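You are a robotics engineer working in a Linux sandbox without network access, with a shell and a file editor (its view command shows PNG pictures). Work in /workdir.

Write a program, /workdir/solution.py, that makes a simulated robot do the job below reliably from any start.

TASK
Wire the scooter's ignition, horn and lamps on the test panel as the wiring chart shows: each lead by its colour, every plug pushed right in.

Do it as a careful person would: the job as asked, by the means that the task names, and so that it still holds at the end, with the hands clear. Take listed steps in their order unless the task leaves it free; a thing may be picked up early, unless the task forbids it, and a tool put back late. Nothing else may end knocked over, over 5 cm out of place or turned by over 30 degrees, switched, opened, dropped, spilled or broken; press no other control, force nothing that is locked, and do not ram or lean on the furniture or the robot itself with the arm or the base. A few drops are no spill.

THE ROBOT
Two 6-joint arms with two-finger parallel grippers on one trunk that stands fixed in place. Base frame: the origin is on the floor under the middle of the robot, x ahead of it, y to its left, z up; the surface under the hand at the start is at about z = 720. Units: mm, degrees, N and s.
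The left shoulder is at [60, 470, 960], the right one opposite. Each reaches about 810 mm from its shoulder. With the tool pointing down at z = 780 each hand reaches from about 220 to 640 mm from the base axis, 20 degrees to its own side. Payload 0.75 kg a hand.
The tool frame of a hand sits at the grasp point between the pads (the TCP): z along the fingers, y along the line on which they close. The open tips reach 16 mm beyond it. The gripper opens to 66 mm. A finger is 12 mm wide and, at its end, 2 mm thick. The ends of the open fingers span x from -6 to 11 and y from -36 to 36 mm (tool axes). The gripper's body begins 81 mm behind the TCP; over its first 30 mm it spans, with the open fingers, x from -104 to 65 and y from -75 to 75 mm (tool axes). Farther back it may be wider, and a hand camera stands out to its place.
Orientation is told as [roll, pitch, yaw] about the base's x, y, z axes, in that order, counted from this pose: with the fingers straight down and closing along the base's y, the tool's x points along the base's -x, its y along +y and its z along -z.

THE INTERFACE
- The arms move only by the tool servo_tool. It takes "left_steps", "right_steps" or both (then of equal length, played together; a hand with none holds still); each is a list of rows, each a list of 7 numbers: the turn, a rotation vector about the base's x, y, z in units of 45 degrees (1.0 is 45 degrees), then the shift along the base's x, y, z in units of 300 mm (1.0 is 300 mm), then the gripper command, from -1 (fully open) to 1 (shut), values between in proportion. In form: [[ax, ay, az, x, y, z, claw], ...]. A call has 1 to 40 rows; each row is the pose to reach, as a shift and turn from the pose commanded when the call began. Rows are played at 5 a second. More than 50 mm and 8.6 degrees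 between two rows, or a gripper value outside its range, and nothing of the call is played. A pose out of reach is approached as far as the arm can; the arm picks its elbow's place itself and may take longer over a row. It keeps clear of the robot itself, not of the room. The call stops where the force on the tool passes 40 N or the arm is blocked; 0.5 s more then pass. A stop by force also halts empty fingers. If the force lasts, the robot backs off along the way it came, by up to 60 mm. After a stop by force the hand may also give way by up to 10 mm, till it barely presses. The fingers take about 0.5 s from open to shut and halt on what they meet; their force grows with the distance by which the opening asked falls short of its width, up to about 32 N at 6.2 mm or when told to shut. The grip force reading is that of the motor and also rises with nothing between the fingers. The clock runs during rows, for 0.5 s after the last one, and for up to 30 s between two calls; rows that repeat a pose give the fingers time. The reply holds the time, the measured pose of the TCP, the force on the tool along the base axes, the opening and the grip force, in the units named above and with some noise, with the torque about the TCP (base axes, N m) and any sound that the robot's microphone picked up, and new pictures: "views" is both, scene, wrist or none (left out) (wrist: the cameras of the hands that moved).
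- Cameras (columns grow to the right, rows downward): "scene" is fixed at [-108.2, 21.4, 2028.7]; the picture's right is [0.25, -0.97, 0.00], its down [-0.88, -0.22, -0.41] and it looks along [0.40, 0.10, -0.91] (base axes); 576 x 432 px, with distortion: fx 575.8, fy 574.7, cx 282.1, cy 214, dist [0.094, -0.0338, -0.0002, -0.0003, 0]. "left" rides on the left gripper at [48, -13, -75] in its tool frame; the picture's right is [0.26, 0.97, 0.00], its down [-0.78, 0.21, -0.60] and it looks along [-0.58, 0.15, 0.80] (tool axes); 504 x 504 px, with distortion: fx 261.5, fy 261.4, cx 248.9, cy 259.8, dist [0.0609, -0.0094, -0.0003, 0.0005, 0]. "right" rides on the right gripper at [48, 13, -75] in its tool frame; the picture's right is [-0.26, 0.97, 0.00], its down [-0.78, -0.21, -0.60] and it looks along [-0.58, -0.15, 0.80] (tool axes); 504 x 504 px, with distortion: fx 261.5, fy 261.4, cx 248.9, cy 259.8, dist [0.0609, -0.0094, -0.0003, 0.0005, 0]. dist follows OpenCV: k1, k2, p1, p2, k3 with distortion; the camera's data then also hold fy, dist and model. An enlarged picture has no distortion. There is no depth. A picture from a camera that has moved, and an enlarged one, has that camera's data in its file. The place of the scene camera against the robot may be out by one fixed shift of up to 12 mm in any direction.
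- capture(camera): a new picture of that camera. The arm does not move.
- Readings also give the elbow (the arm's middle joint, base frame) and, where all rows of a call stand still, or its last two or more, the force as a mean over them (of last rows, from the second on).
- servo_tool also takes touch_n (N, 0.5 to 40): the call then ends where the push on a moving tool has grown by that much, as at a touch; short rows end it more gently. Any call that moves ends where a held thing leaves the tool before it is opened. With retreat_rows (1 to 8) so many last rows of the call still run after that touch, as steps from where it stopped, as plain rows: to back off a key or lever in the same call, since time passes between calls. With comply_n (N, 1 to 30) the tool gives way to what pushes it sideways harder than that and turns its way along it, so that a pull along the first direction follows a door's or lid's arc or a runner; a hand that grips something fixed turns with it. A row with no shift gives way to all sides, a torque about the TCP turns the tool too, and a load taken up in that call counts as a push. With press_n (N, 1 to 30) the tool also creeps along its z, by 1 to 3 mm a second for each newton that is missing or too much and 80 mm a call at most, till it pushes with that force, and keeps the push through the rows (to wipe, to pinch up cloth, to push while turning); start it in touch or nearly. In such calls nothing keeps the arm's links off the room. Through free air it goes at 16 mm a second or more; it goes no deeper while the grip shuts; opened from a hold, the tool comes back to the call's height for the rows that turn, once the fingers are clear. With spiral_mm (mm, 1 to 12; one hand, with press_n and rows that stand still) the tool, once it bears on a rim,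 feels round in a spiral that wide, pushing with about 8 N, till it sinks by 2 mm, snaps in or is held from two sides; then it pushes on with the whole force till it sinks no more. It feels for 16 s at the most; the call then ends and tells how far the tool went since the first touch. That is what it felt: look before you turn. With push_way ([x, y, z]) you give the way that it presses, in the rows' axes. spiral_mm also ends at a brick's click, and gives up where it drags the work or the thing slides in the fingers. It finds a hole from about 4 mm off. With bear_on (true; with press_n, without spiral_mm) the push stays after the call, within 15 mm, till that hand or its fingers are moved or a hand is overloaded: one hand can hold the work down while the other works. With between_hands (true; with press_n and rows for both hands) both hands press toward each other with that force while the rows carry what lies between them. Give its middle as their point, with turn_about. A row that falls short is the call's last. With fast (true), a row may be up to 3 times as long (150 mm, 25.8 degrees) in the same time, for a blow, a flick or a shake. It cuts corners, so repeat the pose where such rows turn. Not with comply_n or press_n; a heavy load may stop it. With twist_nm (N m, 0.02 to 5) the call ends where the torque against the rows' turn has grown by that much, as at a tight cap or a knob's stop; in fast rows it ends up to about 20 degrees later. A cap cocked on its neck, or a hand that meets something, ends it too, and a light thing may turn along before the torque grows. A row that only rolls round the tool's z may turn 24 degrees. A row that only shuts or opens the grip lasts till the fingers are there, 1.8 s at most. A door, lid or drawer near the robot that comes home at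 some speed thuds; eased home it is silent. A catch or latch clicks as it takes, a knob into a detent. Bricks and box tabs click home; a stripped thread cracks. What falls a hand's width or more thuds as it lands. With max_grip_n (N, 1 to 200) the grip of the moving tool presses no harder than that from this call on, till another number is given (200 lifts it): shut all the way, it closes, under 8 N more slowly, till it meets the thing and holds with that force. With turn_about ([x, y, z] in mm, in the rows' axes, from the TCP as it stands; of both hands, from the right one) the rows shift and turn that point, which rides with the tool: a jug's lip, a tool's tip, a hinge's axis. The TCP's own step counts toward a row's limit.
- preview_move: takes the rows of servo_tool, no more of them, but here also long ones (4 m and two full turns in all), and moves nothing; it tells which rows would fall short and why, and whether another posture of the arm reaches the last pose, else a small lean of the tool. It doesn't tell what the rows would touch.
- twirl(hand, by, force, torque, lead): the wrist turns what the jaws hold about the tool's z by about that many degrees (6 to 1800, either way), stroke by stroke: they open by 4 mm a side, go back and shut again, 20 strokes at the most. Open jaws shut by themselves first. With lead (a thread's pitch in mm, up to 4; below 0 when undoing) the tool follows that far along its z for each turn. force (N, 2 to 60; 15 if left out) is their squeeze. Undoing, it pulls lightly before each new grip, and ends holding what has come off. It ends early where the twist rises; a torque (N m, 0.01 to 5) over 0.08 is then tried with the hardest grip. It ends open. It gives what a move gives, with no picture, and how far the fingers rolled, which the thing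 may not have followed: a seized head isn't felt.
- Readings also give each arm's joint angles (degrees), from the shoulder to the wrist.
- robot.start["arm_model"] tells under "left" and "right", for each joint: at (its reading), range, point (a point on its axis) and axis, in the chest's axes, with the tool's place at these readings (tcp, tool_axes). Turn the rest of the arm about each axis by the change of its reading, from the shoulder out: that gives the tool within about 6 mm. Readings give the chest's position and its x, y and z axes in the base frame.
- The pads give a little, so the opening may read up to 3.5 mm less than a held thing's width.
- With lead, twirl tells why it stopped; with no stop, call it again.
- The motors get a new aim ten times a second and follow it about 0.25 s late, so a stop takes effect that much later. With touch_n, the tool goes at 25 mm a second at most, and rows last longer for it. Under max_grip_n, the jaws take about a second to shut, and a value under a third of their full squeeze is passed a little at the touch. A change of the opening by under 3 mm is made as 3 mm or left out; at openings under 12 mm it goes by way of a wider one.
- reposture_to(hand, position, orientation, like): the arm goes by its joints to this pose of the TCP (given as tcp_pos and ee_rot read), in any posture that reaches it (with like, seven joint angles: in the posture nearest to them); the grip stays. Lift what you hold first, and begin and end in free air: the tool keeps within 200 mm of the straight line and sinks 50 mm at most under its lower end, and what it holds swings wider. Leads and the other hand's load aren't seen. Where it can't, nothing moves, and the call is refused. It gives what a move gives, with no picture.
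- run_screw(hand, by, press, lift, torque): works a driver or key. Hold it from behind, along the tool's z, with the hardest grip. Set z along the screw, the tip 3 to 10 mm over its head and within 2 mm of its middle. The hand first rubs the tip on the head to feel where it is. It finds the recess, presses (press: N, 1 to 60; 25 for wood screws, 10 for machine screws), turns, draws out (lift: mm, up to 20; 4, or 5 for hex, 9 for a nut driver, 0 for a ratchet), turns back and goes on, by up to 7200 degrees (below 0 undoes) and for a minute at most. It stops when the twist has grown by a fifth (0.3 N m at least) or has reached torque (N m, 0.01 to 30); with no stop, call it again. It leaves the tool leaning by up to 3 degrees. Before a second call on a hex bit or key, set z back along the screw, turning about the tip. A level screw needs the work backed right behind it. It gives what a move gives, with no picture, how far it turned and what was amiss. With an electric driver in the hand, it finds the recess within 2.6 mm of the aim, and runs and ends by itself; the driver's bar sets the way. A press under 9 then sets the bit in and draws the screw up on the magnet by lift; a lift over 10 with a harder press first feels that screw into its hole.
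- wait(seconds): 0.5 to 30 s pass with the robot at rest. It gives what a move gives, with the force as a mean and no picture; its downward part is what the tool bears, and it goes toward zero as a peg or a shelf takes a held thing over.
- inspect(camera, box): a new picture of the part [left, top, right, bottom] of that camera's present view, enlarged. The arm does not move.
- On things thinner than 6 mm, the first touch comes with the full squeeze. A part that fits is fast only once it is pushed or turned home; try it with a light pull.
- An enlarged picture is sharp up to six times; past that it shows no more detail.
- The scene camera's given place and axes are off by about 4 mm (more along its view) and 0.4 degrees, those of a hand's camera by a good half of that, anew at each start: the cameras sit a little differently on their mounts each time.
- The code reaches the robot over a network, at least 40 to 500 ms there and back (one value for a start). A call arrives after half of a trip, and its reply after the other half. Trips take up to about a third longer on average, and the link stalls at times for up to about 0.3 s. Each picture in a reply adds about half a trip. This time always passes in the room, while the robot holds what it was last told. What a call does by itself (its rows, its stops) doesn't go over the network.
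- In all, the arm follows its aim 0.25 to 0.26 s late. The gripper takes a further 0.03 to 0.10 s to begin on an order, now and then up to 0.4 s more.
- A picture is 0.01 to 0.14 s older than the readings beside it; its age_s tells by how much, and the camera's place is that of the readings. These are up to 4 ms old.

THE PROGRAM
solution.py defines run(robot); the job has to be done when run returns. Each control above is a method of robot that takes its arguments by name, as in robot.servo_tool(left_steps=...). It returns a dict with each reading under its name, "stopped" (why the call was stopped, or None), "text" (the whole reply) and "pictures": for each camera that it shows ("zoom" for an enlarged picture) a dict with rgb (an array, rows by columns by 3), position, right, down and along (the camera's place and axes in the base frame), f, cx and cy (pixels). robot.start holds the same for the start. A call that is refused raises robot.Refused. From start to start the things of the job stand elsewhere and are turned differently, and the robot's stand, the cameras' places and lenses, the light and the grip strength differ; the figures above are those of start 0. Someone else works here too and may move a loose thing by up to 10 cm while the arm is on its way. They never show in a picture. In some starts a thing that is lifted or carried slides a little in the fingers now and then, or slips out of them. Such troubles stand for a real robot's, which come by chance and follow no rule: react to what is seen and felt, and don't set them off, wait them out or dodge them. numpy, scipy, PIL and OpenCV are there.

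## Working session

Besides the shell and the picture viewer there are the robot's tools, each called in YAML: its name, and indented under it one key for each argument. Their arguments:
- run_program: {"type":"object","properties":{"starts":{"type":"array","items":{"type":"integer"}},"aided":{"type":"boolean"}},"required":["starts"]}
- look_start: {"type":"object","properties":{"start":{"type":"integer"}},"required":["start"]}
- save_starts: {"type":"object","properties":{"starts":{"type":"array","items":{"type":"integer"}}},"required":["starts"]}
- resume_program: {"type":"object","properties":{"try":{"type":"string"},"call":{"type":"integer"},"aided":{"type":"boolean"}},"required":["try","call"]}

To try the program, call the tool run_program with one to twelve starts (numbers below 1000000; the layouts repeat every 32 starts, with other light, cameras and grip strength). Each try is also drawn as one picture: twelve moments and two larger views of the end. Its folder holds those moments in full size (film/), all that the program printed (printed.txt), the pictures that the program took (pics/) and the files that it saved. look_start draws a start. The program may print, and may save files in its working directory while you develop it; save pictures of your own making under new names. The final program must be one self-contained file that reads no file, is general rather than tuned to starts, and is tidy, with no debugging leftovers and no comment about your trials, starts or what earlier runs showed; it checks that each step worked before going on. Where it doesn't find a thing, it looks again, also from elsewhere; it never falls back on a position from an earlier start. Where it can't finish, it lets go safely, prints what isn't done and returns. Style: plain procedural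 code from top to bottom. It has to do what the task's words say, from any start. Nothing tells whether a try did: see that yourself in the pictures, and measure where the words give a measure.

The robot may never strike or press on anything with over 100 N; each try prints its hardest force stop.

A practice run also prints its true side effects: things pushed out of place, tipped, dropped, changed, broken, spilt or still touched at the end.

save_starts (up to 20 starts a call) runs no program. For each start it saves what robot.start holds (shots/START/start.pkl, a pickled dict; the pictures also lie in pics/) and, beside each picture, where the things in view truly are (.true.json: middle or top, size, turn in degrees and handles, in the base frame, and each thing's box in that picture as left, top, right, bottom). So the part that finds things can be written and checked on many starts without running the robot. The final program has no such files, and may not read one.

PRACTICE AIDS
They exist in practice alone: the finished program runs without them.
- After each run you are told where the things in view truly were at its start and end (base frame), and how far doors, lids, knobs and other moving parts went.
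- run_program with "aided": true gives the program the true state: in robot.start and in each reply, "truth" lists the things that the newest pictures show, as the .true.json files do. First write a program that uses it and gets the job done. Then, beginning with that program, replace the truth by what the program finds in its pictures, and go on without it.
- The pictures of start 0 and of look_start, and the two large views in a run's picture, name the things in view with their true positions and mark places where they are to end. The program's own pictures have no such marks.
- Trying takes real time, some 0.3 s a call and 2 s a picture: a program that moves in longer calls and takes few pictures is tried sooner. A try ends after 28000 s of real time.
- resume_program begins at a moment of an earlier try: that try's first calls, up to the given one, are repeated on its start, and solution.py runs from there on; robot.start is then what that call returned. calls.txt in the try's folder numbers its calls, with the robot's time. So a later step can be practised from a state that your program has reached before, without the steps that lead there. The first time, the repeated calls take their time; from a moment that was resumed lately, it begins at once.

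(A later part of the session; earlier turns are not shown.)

View /workdir/tmp/m.png

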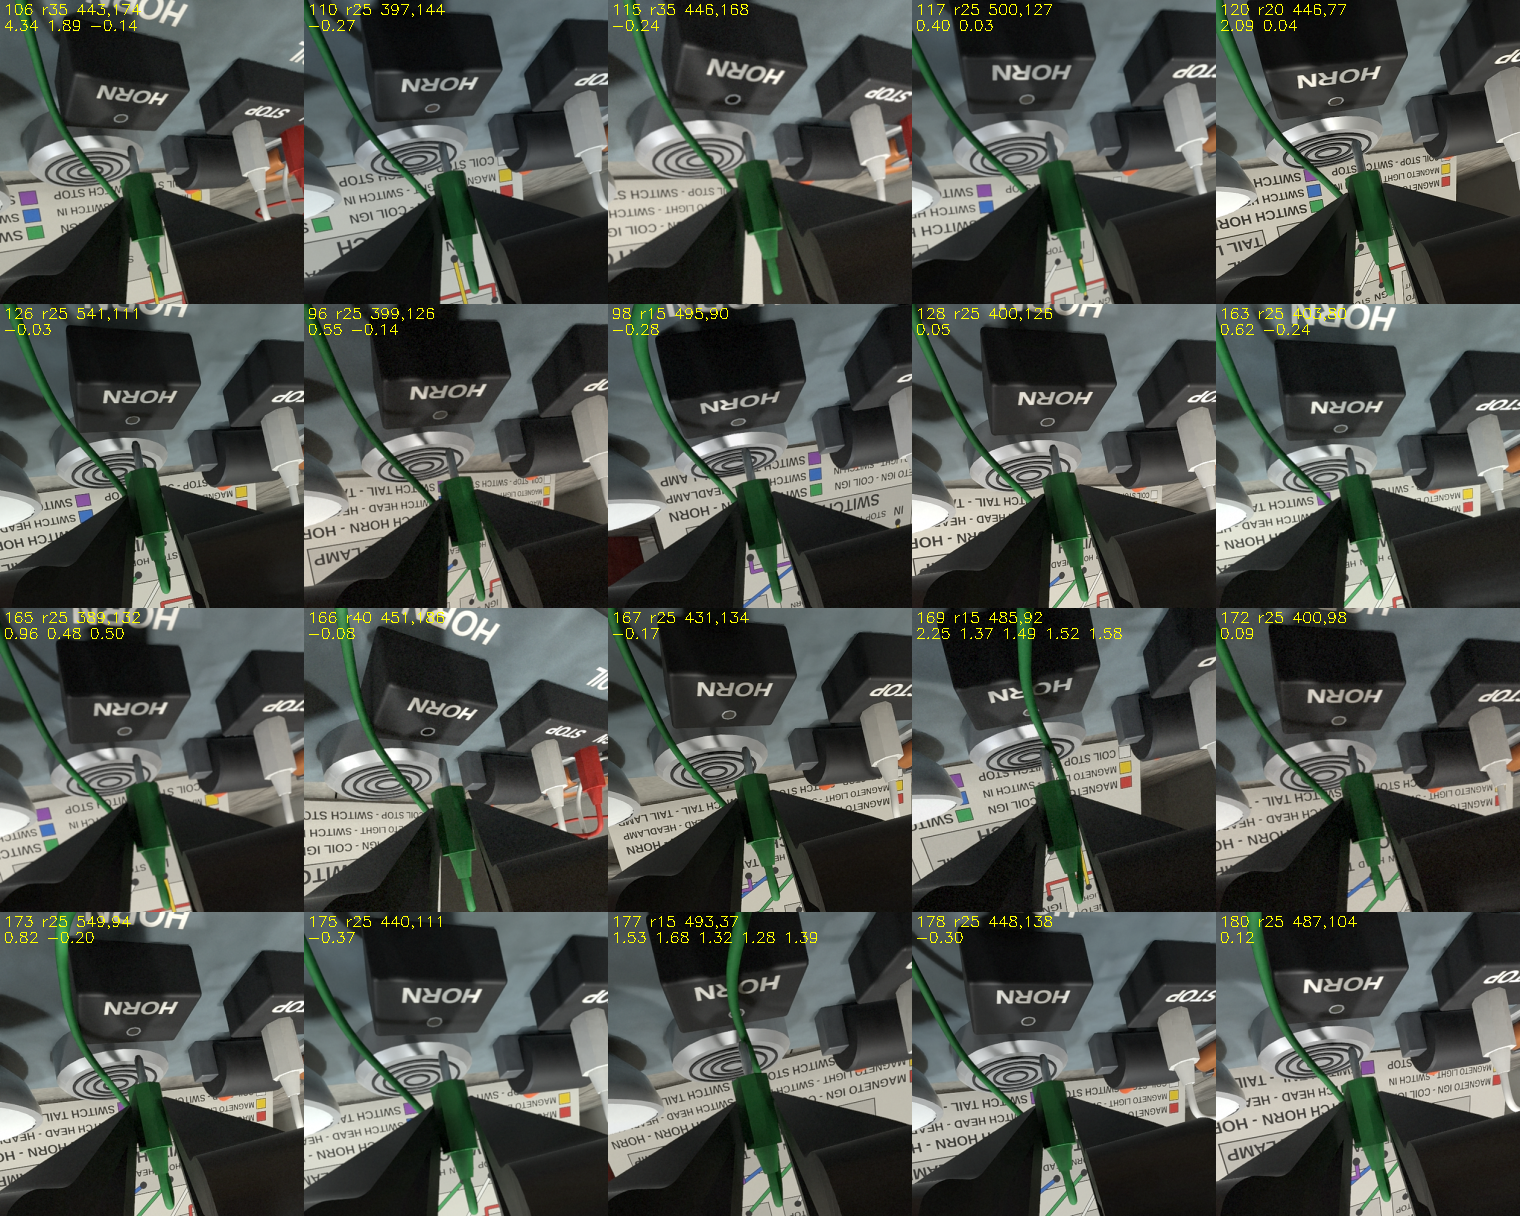

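```bash
cd /workdir && wc -l core.py panel.py plug.py job.py dev.py && cat job.py
```

```text
  263 core.py
  212 panel.py
  219 plug.py
  850 job.py
   36 dev.py
 1580 total


# ---------------------------------------------------------------- the wiring chart

# Each lead and its two sockets, in the order in which they are wired.
WIRING = {'red': ('MAGNETO IGN', 'COIL IGN'),
          'yellow': ('MAGNETO LIGHT', 'SWITCH IN'),
          'white': ('COIL STOP', 'SWITCH STOP'),
          'green': ('HORN HORN', 'SWITCH HORN'),
          'blue': ('HEADLAMP HEAD', 'SWITCH HEAD'),
          'purple': ('SWITCH TAIL', 'TAIL LAMP TAIL')}

# These leads cross aslant from the far row to these sockets of the near one, so their loops could sag over sockets that are still empty.
CROSSING = {'white': 'SWITCH STOP', 'green': 'SWITCH HORN', 'blue': 'SWITCH HEAD'}

# The free ends of these leads would be dragged to places where they are hard to take.
HUNG_OUT = [*CROSSING, 'purple']


# ---------------------------------------------------------------- room to move

# Upright shapes: x, y, half length, half width, rounding and top.
FIXTURES = [
    (0, 0, 2000, 2000, 0, BOARD_Z), (0, 0, *PLATE_HALF, 0, PLATE_Z),
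    (-4, 142, 14, 39.5, 0, 0), (-4, 42, 14, 39.5, 0, 0), (-4, -50, 14, 21.5, 0, 0), (-4, -140, 14, 21.5, 0, 0),  # socket blocks
    (-72, 35, 14, 99.5, 0, 0), (-72, -115, 14, 21.5, 0, 0),
    (58, 142, 44, 44, 44, 10), (56, 42, 17, 35, 0, 14), (80, 42, 15, 8, 0, 8), (58, -50, 36, 36, 36, 0),  # magneto, coil, horn
    (58, -140, 44, 44, 44, 24), (-70, -163, 16, 22, 0, 2), (-70, 163, 19, 24, 0, 10),  # lamps, switch
    (0, 200, 20, 5, 0, -28), (0, -200, 20, 5, 0, -28), (110, 0, 5, 20, 0, -28), (-110, 0, 5, 20, 0, -28),  # cleats
    (265, 0, 100, 330, 0, -10), (276, 0, 100, 330, 0, 40), (289, 0, 100, 330, 0, 100), (305, 0, 100, 330, 0, 220),  # chart
    (0, 770, 2000, 200, 0, 2000), (220, -740, 300, 300, 0, 200)]  # wall, engine
TRUNK = (0, 0, 172, 600, 0, 885)


def lattice(xs, ys, zs):
    return np.stack(np.meshgrid(xs, ys, zs), -1).reshape(-1, 3).astype(float)


def hand_points(opening):
    """Points on the fingers, the gripper's body, the two cameras and the wrist, in the tool's frame."""
    sections = np.array([(-81, -30, 25, 2, 40), (-30, -18, 16, 2, 25), (-6, -9.3, 12.2, 1, 14), (16, -1.4, 8.9, 0, 2)])
    parts = []
    for z in (16, 11, 5, -2, -10, -20, -32, -45, -60):
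        back, front, inner, outer = (np.interp(z, sections[:, 0], column) for column in sections.T[1:])
        parts.append(lattice([back, front], np.outer([-1, 1], np.array([inner, outer]) + opening / 2).ravel(), z))
    across = np.linspace(-1, 1, 5)
    return np.vstack(parts + [
        lattice([-30, 25], np.linspace(-75, 75, 13), [-81, -125]), lattice([-35, 35], [-35, 35], [-160, -200]),
        lattice([36, 48], 20 * across, -72), lattice([50, 66], 30 * across, [-81, -110]),
        lattice([-55, -80], 25 * across, -81), lattice(-104, 25 * across, [-96, -130])])


def distance_to(shapes, points):
    s = np.reshape(shapes, (-1, 6))
    d = np.abs(points[:, None, :2] - s[:, :2]) - s[:, 2:4] + s[:, 4:5]
    flat = norm(d.clip(0), axis=2) + d.max(2).clip(None, 0) - s[:, 4]
    high = points[:, None, 2] - s[:, 5]
    return np.where((flat > 0) & (high > 0), np.hypot(flat, high), np.maximum(flat, high)).min(1, initial=1e3)


def seated_shapes(top):
    return [(*SOCKETS[socket][:2], 7, 7, 7, top) for socket in state['seated']]


def awkwardness(hand, T, points):
    """A price for a pose: it grows toward the joints' limits and toward things, and is endless beyond them."""
    panel = nudge(state['x'][:6])
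    q = inverse(hand, panel @ T) - state['x'][arm_part(hand)][OFFSET]
    slack = np.minimum(q - LIMITS[0], LIMITS[1] - q)
    if slack.min() < 0:
        return np.inf
    placed, reach = apply(T, points), norm(points - FINGERTIP, axis=1)
    room = np.minimum(distance_to(FIXTURES + seated_shapes(36), placed), distance_to([TRUNK], apply(panel, placed))) - 0.04 * reach
    if room.min() < 0:
        return np.inf
    crowded = (1 - room / (1 + 0.08 * reach)).clip(0).max()
    brushed = (1 - distance_to(seated_shapes(75), placed) / 15).clip(0, 1).max()
    return ((1 - slack / [20, 20, 20, 20, 27, 20]).clip(0) ** 2).sum() * 4 + crowded * 4 + brushed * 2


def raised(T, height):
    return frame(p=height * UP) @ T


def above(T, points, level):
    """The pose lifted, if need be, till all the points are at this level."""
    return raised(T, max(0, level - apply(T, points)[:, 2].min()))


def holding(hand):
    return state[hand]['opening'] == 0 and 9 < state[hand]['gap'] < 16


def way_up(hand, q, points, level):
    """Joint readings from q straight up till the points are at this level. The tool stays parallel unless the wrist would bend through."""
    start = true_tool(hand, q)
    path = [q] + line(hand, start, above(start, points, level), 20)
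    if min(step[4] for step in path) < min(q[4] - 2, 16) or np.abs(np.diff(path, axis=0)).max() > 20:
        path = [bring_to(hand, q, true_tool(hand, step)[:3, 3]) for step in path]
    return path


def travel(hand, T, level=110, load=()):
    """Go to T by way of a level that the hand and its load stay above."""
    points = np.vstack([hand_points(state[hand]['opening']), *load])
    for _ in range(3):
        up, down = (way_up(hand, q, points, level) for q in (state[hand]['q'], joints_for(hand, T)))
        first, last = up[-1], down[-1]
        start, end = (true_tool(hand, q)[:3, 3] for q in (first, last))
        n = int(max(np.abs(last - first).max() / 7, norm(end - start) / 35)) + 1
        across = []
        for s in np.arange(1, n) / n:
            q = first + (last - first) * s
            pose = frame(true_tool(hand, q)[:3, :3], start + (end - start) * s)
            across.append(bring_to(hand, q, above(pose, points, level)[:3, 3]))
        follow(hand, up[1:] + across + down[::-1], hold=1)
        if norm(tool(hand)[:3, 3] - T[:3, 3]) < 20:
            return True
        note(hand, 'SHORT', T[:3, 3])  # DEBUG
        if len(load) and not holding(hand):
            break
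    return False


def right_wrist(hand):
    """If the wrist has bent through to its other side, lift the hand and bring the arm back to its usual posture."""
    robot = state['robot']
    if state['reply'][hand + '_joint angles'][5] < 0:
        note(hand, 'FLIPPED')  # DEBUG
        glide(hand, above(tool(hand), hand_points(66), 200))
        try:
            take_readings(robot.reposture_to(hand=hand, position=[310, -440 * SIDE[hand], SOCKET_HEIGHT + 260], orientation=[0, 0, 0],
                                             like=robot.start[hand + '_joint angles']))
        except robot.Refused as reason:
            print(f'The {hand} arm stays in its posture:', reason)


def park(hand):
    right_wrist(hand)
    state[hand]['opening'] = 66.0
    travel(hand, inv(nudge(state['x'][:6])) @ frame(attitude(0, 0), (310, -440 * SIDE[hand], SOCKET_HEIGHT + 260)), 140)


def call_up(hand):
    """Make this the hand at work, with the other one out of its way."""
    if state['at work'] not in (None, hand):
        park(state['at work'])
    right_wrist(hand)
    state['at work'] = hand


def outward(hand, point):
    return heading_of(apply(nudge(state['x'][:6]), point) - state[hand]['shoulder'])


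# ---------------------------------------------------------------- getting to know the arms

def viewpoint(target, R, distance):
    return frame(R, np.array(target, float) - distance * R[:, 2] - 10 * R[:, 0])


def learn_arm(hand):
    """Look at the panel from several sides, to learn where the arm, its camera and its fingers truly are."""
    call_up(hand)
    pics = []
    side = -SIDE[hand]
    for (x, y), swing, tilt, distance in [((-30, 90), 30, 0, 190), ((-30, 20), 80, 25, 90), ((-30, 40), 85, 50, 80),
                                          ((-30, 100), -25, 0, 100), ((-10, 130), 115, -35, 90), ((-30, 40), 0, 35, 110)]:
        target = np.array([x, y * side, 0])
        options = [viewpoint(target, attitude(outward(hand, target) + side * swing * s, tilt + more), distance)
                   for s in (1, 0.75, 0.5, 0.25, 0) for more in (0, -15, 15, 30, 45)]
        T = next((T for T in options if awkwardness(hand, T, hand_points(66)) < 3), None)
        if T is not None:
            travel(hand, T, 60)
            pics.append(look(hand))
            note(hand, 'learn', pics[-1]['marks'], pic=pics[-1])  # DEBUG
            if not pics[0]['marks']:
                return False
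    if sum(pic['marks'] > 0 for pic in pics) < 3:
        return False
    find_fingers(hand, pics)
    return True


# ---------------------------------------------------------------- finding plugs

LOOKOUTS = [(x, y, BOARD_Z) for y in (260, -260, 100, -100, 370, -370) for x in (-110, 50)] + [(-140, 0, BOARD_Z)]


def close_up(hand, point, half):
    """An enlarged picture of what lies within so many mm of a point."""
    arm = state[hand]
    T = tool(hand) @ tool_camera(hand)
    pic = dict(f=262, cx=252, cy=252, T=T)
    size = np.clip(half * pic['f'] / max(apply(inv(T), point)[2], 30), 42, 250)
    corner = np.clip(pixels(pic, point) - size, 0, 504 - 2 * size)
    pic = dict(state['robot'].inspect(camera=hand, box=[int(b) for b in (*corner, *(corner + 2 * size))])['pictures']['zoom'])
    arm['q'] = inverse(hand, camera_frame(pic) @ inv(arm['mount']))
    return dict(pic, T=tool(hand) @ tool_camera(hand))


def measure_plug(hand, colour, P, doubt, sway, least=0.62):
    """The pose of the plug that should be near P, or None if too few of its edges are seen or it seems to stand on its tail."""
    pic = close_up(hand, P[:3, 3], 30 + 2 * doubt)
    ray = unit(P[:3, 3] - pic['T'][:3, 3])
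    rough, score = match_plug(pic, colour, P, doubt * np.eye(3) + 1.5 * doubt * np.outer(ray, ray), sway)
    fits = []
    for start, rounds in ((P, 0), (rough, 0), (rough, 2), (P, 2)):
        if all(share < least + 0.18 for _, share in fits):
            fits.append(fit_plug(pic, start, rounds))
    if all(share < least + 0.05 for _, share in fits):
        fits.append(fit_plug(pic, max((fit_plug(pic, start, 0) for start in lookalikes(rough, ray)), key=lambda fit: fit[1])[0]))
    P, share = max(fits, key=lambda fit: fit[1])
    note(hand, 'plug', colour, score, share, P[:3, 3], P[:3, 2], pic=pic, plug=P)  # DEBUG
    return P if share > least and P[2, 2] < 0.8 else None


def mouth(socket):
    return np.array([*SOCKETS[socket][:2], 0.0])


def standing_plug(socket, short=0):
    return plug_frame(mouth(socket) + (BODY + short) * UP, -UP)


def sockets_of(colour):
    return [socket for socket, lead in state['seated'].items() if lead == colour]


def stands_in(P, sockets):
    return any(norm(P[:3, 3] - mouth(socket) - BODY * UP) < 16 and P[2, 2] < -0.5 for socket in sockets)


def is_plugged_in(pic, P, colour):
    """Whether what was seen at P is a plug that is known to be in a socket, be it by its line of sight alone."""
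    ray = unit(P[:3, 3] - pic['T'][:3, 3])
    return stands_in(P, state['seated']) or any(norm(np.cross(mouth(seat) + BODY * UP - P[:3, 3], ray)) < 10 for seat in sockets_of(colour))


def overlook(target, turned, slant=0):
    """Bring the nearer hand's camera over a place and take a picture."""
    options = [(awkwardness(hand, T, hand_points(66)) + abs(tilt - slant) / 15 + abs(swing - turned) / 20 + (hand != state['at work']) * 2
                + SIDE[hand] * target[1] / 100, hand, T)
               for hand in SIDE for swing in range(-120, 121, 30) for tilt in (0, -15, 15, 30, 45)
               for T in [above(viewpoint(target, attitude(outward(hand, target) + swing, tilt), 180), hand_points(66), 120)]]
    price, hand, T = min(options, key=lambda option: option[0])
    if price == np.inf:
        return None
    call_up(hand)
    state[hand]['opening'] = 66.0
    travel(hand, T)
    return look(hand)


def check_panel():
    """Look whether the panel is still where it was, and find it anew if it has been shifted."""
    for y in (60, -60):
        pic, known = overlook(np.array([-120, y, BOARD_Z]), 0), state['P'].copy()
        if pic is not None and pic['marks'] < 10:
            state['P'][:6, :6] += np.diag([0, 0, 3, 20, 20, 0]) ** 2
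            pic = look(pic['hand'])
        if pic is not None: note(pic['hand'], 'panel', pic['marks'], state['x'][:6], pic=pic)  # DEBUG
        if pic is not None and pic['marks']:
            return
        state['P'] = known


def survey():
    """Look over the board on both sides of the panel, and note for each lead the plug that lies nearest to its first socket."""
    places = {colour: [] for colour in WIRING}
    for target in LOOKOUTS[:4]:
        pic = overlook(np.array(target, float), 0)
        if pic is not None: note(pic['hand'], 'survey', target, pic['marks'], pic=pic)  # DEBUG
        for colour, known in places.items():
            for rough in spot_plugs(pic, colour)[:3] if pic is not None else ():
                if len(known) < 2 and all(norm(rough[:2, 3] - place[:2]) > 25 for place in known):
                    P = measure_plug(pic['hand'], colour, rough, 4, 0.3)
                    known += [] if P is None else [P[:3, 3]]
    for colour, (socket, _) in WIRING.items():
        state['last seen'][colour] = min(places[colour], key=lambda place: norm(place - mouth(socket)), default=mouth(socket))
    note('left', 'surveyed', *places.values())  # DEBUG


def find_loose_plugs(colour, socket):
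    """The plugs of a colour that are not known to be in a socket; the search begins where the lead was last seen."""
    near = state['last seen'][colour]
    views = [(near, 0), (near, 60), (near, -60)] + [(place, 0) for place in sorted(LOOKOUTS, key=lambda place: norm(place - near))]
    found, wanted = [], 2 - len(sockets_of(colour))
    for n, (target, turned) in enumerate(views):
        if len(found) == wanted or (n >= 3 and any(easiest_grasp(P, socket)[0] < np.inf for P in found)):
            break
        pic = overlook(np.array(target, float), turned)
        if pic is None:
            continue
        note(pic['hand'], 'overlook', target, pic['marks'], pic=pic)  # DEBUG
        roughs = [rough for rough in spot_plugs(pic, colour) if not is_plugged_in(pic, rough, colour)][:5]
        if socket in state['tried'] and norm(target[:2] - mouth(socket)[:2]) < 100:
            roughs.append(standing_plug(socket, 3))
        for rough in roughs:
            if len(found) < wanted and all(norm(rough[:3, 3] - other[:3, 3]) > 10 for other in found):
                P = measure_plug(pic['hand'], colour, rough, 4, 0.3)
                if P is not None and not is_plugged_in(pic, P, colour) and all(norm(P[:3, 3] - other[:3, 3]) > 10 for other in found):
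                    found.append(P)
    return found


# ---------------------------------------------------------------- taking hold

GOOD_ANGLES, RELEASE = (50, 56, 61), 26


def grasp_pose(P, angle, lean=0, shallow=0):
    """The tool's pose on a plug, with this angle between fingers and pin, leaning to the side about the plug's axis."""
< truncated lines 321-537 >
...get('watch'): scene((-60, -130, 60), 300)  # DEBUG


def hang_out(hand, colour, socket):
    """Lift the lead clear of the board and set its free end down in front of the panel, pointing a way that makes it easy to take."""
    far_row, y = SOCKETS[socket][0] > 0, SOCKETS[socket][1]
    if far_row:
        landing, way, heading, lean = (-145, np.clip(min(100 - state['x'][4], 20), y + 20, y + 110), BOARD_Z), 110, 70, 35
    else:
        landing, way, heading, lean = (-138, y - 200, BOARD_Z), -110, -90, 60
    side = 22 * far_row
    arc = apply(frame(turn([0, 0, way]), landing), [(14, side, 316), (-2, side, 245), (-74, side, 216), (-141, side, 161)])
    wave(hand, [np.r_[tool(hand)[:2, 3], 280], *arc], -100, heading, way, lean)
    state['last seen'][colour] = np.array(landing)


def lay_loop(hand, socket, other):
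    """Stretch the lead and bring its second plug down leaning, so that the loop falls away from the sockets that are still empty."""
    span = mouth(socket) - mouth(other)
    back = np.cross(unit(span), UP)
    stretch = min(norm(span) + 45, 170)
    top = mouth(other) + stretch * unit(span) + (20 + np.sqrt(190 ** 2 - stretch ** 2)) * UP
    places = [top + 15 * back, mouth(socket) + 20 * back + 70 * UP, mouth(socket) + 50 * UP]
    wave(hand, places, 90, plan_insertion(hand, state[hand]['plug'], socket)[1], heading_of(back), 50)


# ---------------------------------------------------------------- plugging in

FINGER_CORNER = np.array([8.9, 0.0, 16.0])


def steer(hand, point, place):
    follow(hand, [bring_to(hand, state[hand]['q'], place, point)], hold=1)


def touch_down(hand, tip, target):
    """Steer the pin down onto the socket's mouth. It aims a little short, since the arm slides outward as it presses."""
    target = target - 1.1 * zyz(outward(hand, target), 90)[:, 2]
    trail = [apply(tool(hand), tip) - target]  # DEBUG
    for height in (6, 4, 3, 3, 3, 3):
        miss = apply(tool(hand), tip) - target
        if norm(miss[:2]) > 0.9 or miss[2] > 4.5:
            steer(hand, tip, target + height * UP)
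            trail.append(apply(tool(hand), tip) - target)  # DEBUG
    for height in (-1, -3):
        steer(hand, tip, target + height * UP)
        trail.append(apply(tool(hand), tip) - target)  # DEBUG
    note(hand, 'enter', *trail[-4:])  # DEBUG


def push(hand, point, place, forces, closing, width=0.35):
    """Press a point of the tool down, harder each round, with a closing round after a snap, and ease off. Tells whether it snapped.
    The push rocks round, since a plug jams unless it stands straight; only the light rounds are used far above the place."""
    arm = state[hand]
    out = zyz(outward(hand, place), 90)[:, 2]
    aim, snaps, bias = arm['q'] + arm['slack'], state['snaps'], 0
    miss = apply(tool(hand), point) - place
    trail = ['B']  # DEBUG
    for force in forces:
        if miss[2] < 4.5 if force < 6 else miss[2] > 7:
            continue
        last = state['snaps'] > snaps
        force = closing if last else force
        q = bring_to(hand, arm['q'], place + max(miss[2] - 4, 0) * UP, point)
        sway = [min(force / 2, 6) * (np.sin(a) * out + width * np.cos(a) * np.cross(UP, out)) for a in -np.arange(7) * np.pi / 3] + [0]
        aims = [q + yielding(hand, q, point, side + bias * out - force * UP) for side in sway]
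        done = play(hand, aims, aim)
        aim = aims[-1] if done else arm['q']
        miss = apply(tool(hand), point) - place
        bias = np.clip(bias - 2 * (miss @ out + 0.08 * force), -4, 4)
        trail += [force, np.array([miss @ out, miss @ np.cross(UP, out), miss[2] + place[2]]), round(arm['force'][2]), '*' * (state['snaps'] - snaps)]  # DEBUG
        if last or not done or norm(miss[:2]) > 4 or norm(arm['force']) > 34 or (miss[2] < -2.5 and state['snaps'] == snaps):
            break
    note(hand, 'pushed', *trail)  # DEBUG
    play(hand, [(aim + arm['q']) / 2, arm['q']], aim)
    arm['slack'] = np.zeros(6)
    return state['snaps'] > snaps


def shortfall(hand, colour, socket):
    """How far the plug that stands in the socket is from being right down, or None if none is seen there."""
    P = measure_plug(hand, colour, standing_plug(socket, 1), 2, 0.1, least=0.52)
    if P is None or P[2, 2] > -0.95:
        return None
    eye = (tool(hand) @ tool_camera(hand))[:3, 3] - mouth(socket)
    ray = P[:3, 3] - mouth(socket) - eye
    centre = eye - ray * (eye[:2] @ ray[:2]) / (ray[:2] @ ray[:2])
    return centre[2] - BODY if norm(centre[:2]) < 3 and norm(centre - eye - ray) < 0.06 * norm(ray) else None


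def withdraw(hand):
    """Draw the fingers back along themselves, since a finger that rises under the arch of a lead catches on it."""
    poses = [tool(hand) @ frame(p=-back * UP) for back in (32, 22, 12)]
    T = next((T for T in poses if awkwardness(hand, T, hand_points(RELEASE)) < np.inf), poses[-1])
    note(hand, 'withdraw', norm(T[:3, 3] - tool(hand)[:3, 3]))  # DEBUG
    glide(hand, T, step=12, hold=0)


def see_home(hand, colour, socket, snapped):
    """With the open fingers just behind a socket: tell whether a plug stands in it, and note whether that is right down.
    If it is not, it is pushed by its tail, where the fingers cannot slide. One that needs several pushes is visited again later."""
    lowest = np.inf
    for attempt in range(5):
        short = shortfall(hand, colour, socket)
        note(hand, 'short', short)  # DEBUG
        home = snapped if short is None else short < 0.1 + 0.25 * snapped or lowest - 0.25 < short < 0.7
        if home or attempt == 4:
            state['seated'][socket], state['home'][socket] = colour, home
            state['doubtful'][socket] = not home or (attempt > 1 and (short is None or short > 0.1))
            break
        lowest = min(lowest, 4 if short is None else short)
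        place = mouth(socket) + 1.5 * unit(tool(hand)[:3, 2] * [1, 1, 0]) + (2 * BODY + 1.5 + lowest) * UP
        for back in (8, 3, 0, 0):
            steer(hand, FINGER_CORNER + back * UP, place + back / 2 * UP)
        set_opening(hand, 0, rows=4)
        if state[hand]['gap'] < 3:
            let_go(hand)
            break
        forces = (12, 17, 22, 25, 27, 28, 28)
        snapped |= push(hand, FINGER_CORNER, place * [1, 1, 0] + (2 * BODY + 3) * UP, forces, 25, 0.35 if attempt == 0 else 0.8)
        let_go(hand)
        look(hand)
    withdraw(hand)
    return socket in state['seated']


def best_way_to(socket):
    """The price, the heading and the hand of the easiest way to a plug that stands in the socket."""
    return min((*plan_insertion(hand, ideal_hold(GOOD_ANGLES[0]), socket), hand) for hand in SIDE)


def push_again(colour, socket):
    """Go with the better placed hand to a plug that may stand too high in its socket, and tell whether it is there."""
    state['seated'].pop(socket, None)
    price, heading, hand = best_way_to(socket)
    if price == np.inf:
        state['seated'][socket], state['home'][socket], state['doubtful'][socket] = colour, False, False
        return True
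    call_up(hand)
    state[hand]['opening'] = RELEASE
    T = upright(ideal_hold(GOOD_ANGLES[0]), socket, -4, heading)
    travel(hand, T @ frame(p=-35 * UP))
    look(hand)
    glide(hand, T @ frame(p=-14 * UP), step=8)
    look(hand)
    return see_home(hand, colour, socket, False)


def insert(hand, colour, socket):
    """Carry the held plug to the socket and push it in, and tell whether it stands there."""
    arm = state[hand]
    for along, across in ((0, 0), (0, 0), (1.5, 0), (-1.5, 0), (0, 1.5), (0, -1.5)):
        price, heading = plan_insertion(hand, arm['plug'], socket)
        note(hand, 'insertion', price, heading)  # DEBUG
        if price == np.inf or not carry(hand, colour, upright(arm['plug'], socket, 22, heading)):
            return False
        glide(hand, upright(arm['plug'], socket, 10, heading), step=8)
        pic = look(hand, (90, 0, 410, 320))
        note(hand, 'over', pic['marks'], pic=pic)  # DEBUG
        if not check_hold(hand, colour):
            return False
        if awkwardness(hand, upright(arm['plug'], socket, -15, heading), hand_points(RELEASE)) == np.inf:
            continue
        state['tried'].add(socket)
        tip = apply(arm['plug'], PIN_TIP * UP)
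        touch_down(hand, tip, mouth(socket) + turn([0, 0, heading]) @ [along, across, 0])
        firm = not arm['shallow'] and bool(price < 2)
        snapped = push(hand, tip, mouth(socket) - 11 * UP, (3, 4, 5, 9, 13) + (17, 20, 22) * firm, 17 if firm else 13)
        if snapped or (apply(tool(hand), tip)[2] < -4 and check_hold(hand, colour) and apply(tool(hand) @ arm['plug'], PIN_TIP * UP)[2] < -6):
            let_go(hand)
            if not snapped and best_way_to(socket)[0] < price - 1.5:
                withdraw(hand)
                return push_again(colour, socket)
            return see_home(hand, colour, socket, snapped)
        glide(hand, raised(tool(hand), 20), step=5)
        if not check_hold(hand, colour):
            return False
    return False


def deliver(hand, colour, socket):
    """Put the held plug into the socket, or else lay it down, and tell whether it is in."""
    if holding(hand) and plan_insertion(hand, state[hand]['plug'], socket)[0] < np.inf and insert(hand, colour, socket):
        return True
    if holding(hand):
        lay_down(hand, colour, socket)
    else:
        state['last seen'][colour] = np.r_[tool(hand)[:2, 3], PLATE_Z]
    return False


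def connect(colour, socket):
    """Get a plug of this colour into the socket, and tell whether that worked."""
    for attempt in range(7):
        if attempt:
            check_panel()
        plugs = find_loose_plugs(colour, socket)
        if any(stands_in(P, [socket]) for P in plugs) and push_again(colour, socket):
            return True
        if not plugs:
            return False
        prices = [easiest_grasp(P, socket) for P in plugs]
        note('left', 'options', prices)  # DEBUG
        i = np.argmin([price + norm(P[:3, 3] - state['last seen'][colour]) / 3 for (price, _), P in zip(prices, plugs)])
        (price, hand), other = prices[i], plugs[i - 1][:3, 3]
        state['last seen'][colour] = other
        if price == np.inf:
            return False
        if not pick(hand, colour, plugs[i], socket):
            continue
        if plan_insertion(hand, state[hand]['plug'], socket)[0] < np.inf:
            if colour in CROSSING and sockets_of(colour):
                lay_loop(hand, socket, *sockets_of(colour))
            elif colour in HUNG_OUT and not sockets_of(colour):
                hang_out(hand, colour, socket)
            elif prices[i - 1][0] == np.inf:
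                tow(hand, colour, other)
        if deliver(hand, colour, socket):
            return True
    return False


def start_over(colour, seat):
    """Pull a lead's first plug out again, to lift its free end out of a place where that cannot be taken."""
    del state['seated'][seat]
    socket = WIRING[colour][0]
    price, hand = easiest_grasp(standing_plug(seat), socket)
    note(hand, 'START OVER', price)  # DEBUG
    if price < np.inf and pick(hand, colour, standing_plug(seat), socket):
        hang_out(hand, colour, socket)
        deliver(hand, colour, socket)
    elif not push_again(colour, seat):
        state['last seen'][colour] = mouth(seat)


def wire_lead(colour):
    for attempt in range(3):
        if attempt:
            check_panel()
            for seat in sockets_of(colour):
                start_over(colour, seat)
        if all(socket in state['seated'] or connect(colour, socket) for socket in WIRING[colour]):
            return


# ---------------------------------------------------------------- checking the work

def is_empty(pic, socket):
    """Whether the socket's ring shows, which a plug would cover."""
    score = match_mark(pic, pic['rgb'].astype(np.float32).mean(2), pic['T'], state['marks'][list(SOCKETS).index(socket)], 2, 3)
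    return score is not None and score.max() > 0.8


def faulty_sockets():
    """Look at every plug once more, since work on its neighbours may have drawn it out, and tell which may not be home."""
    faulty = [socket for socket in state['seated'] if state['doubtful'][socket]]
    unseen = [socket for socket in state['seated'] if socket not in faulty]
    for turned in (0, 60, -60):
        for y in (-100, 0, 110):
            near = [socket for socket in unseen if abs(SOCKETS[socket][1] - y) < 65]
            pic = overlook(np.array([-35, y, BODY]), turned, 15) if near else None
            if pic is not None: note(pic['hand'], 'check', y, turned, pic['marks'], pic=pic)  # DEBUG
            for socket in near if pic is not None and pic['marks'] else ():
                short = np.inf if is_empty(pic, socket) else shortfall(pic['hand'], state['seated'][socket], socket)
                note(pic['hand'], 'checked', socket, short)  # DEBUG
                if short is not None:
                    unseen.remove(socket)
                    faulty += [socket] * int(short > 1.5)
    note('left', 'unseen', unseen, faulty)  # DEBUG
    return faulty


# ---------------------------------------------------------------- the job

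def find_panel():
    """Find the panel and learn both arms by it; if that fails, the arms are moved aside for another look."""
    for _ in range(3):
        state['x'] = np.r_[panel_from_afar(), np.zeros(60)]
        state['P'] = np.diag(np.r_[0.1, 0.1, 2, 15, 15, 1, ARM_SPREAD, ARM_SPREAD] ** 2)
        if learn_arm('right') and learn_arm('left'):
            return True
        for hand in SIDE:
            park(hand)
    return False


def wire_panel():
    for _ in range(3):
        for colour in WIRING:
            wire_lead(colour)
        faulty = faulty_sockets()
        if not faulty and len(state['seated']) == len(SOCKETS):
            return
        for socket in faulty:
            state['last seen'][state['seated'][socket]] = mouth(socket)
            push_again(state['seated'][socket], socket)


def run(robot):
    start_up(robot)
    state.update({'marks': draw_marks(), 'seated': {}, 'home': {}, 'doubtful': {}, 'tried': set(), 'prices': {}, 'rests': {},
                  'last seen': {}, 'at work': 'right'})
    try:
        if find_panel():
            dump('learnt')  # DEBUG
            survey()
            wire_panel()
        else:
            print('The panel was not found.')
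    except robot.Refused as reason:
        print('A move was refused:', reason)
    if holding(state['at work']):
        let_go(state['at work'])
    park(state['at work'])
    for colour, sockets in WIRING.items():
        for socket in sockets:
            if socket not in state['seated']:
                print(f'Not done: there is no {colour} plug in {socket}.')
            elif not state['home'][socket]:
                print(f'Not done: the {colour} plug in {socket} may not be right in.')
    scene((-20, 0, 30), 300); print(' ' * 3000)  # DEBUG
```

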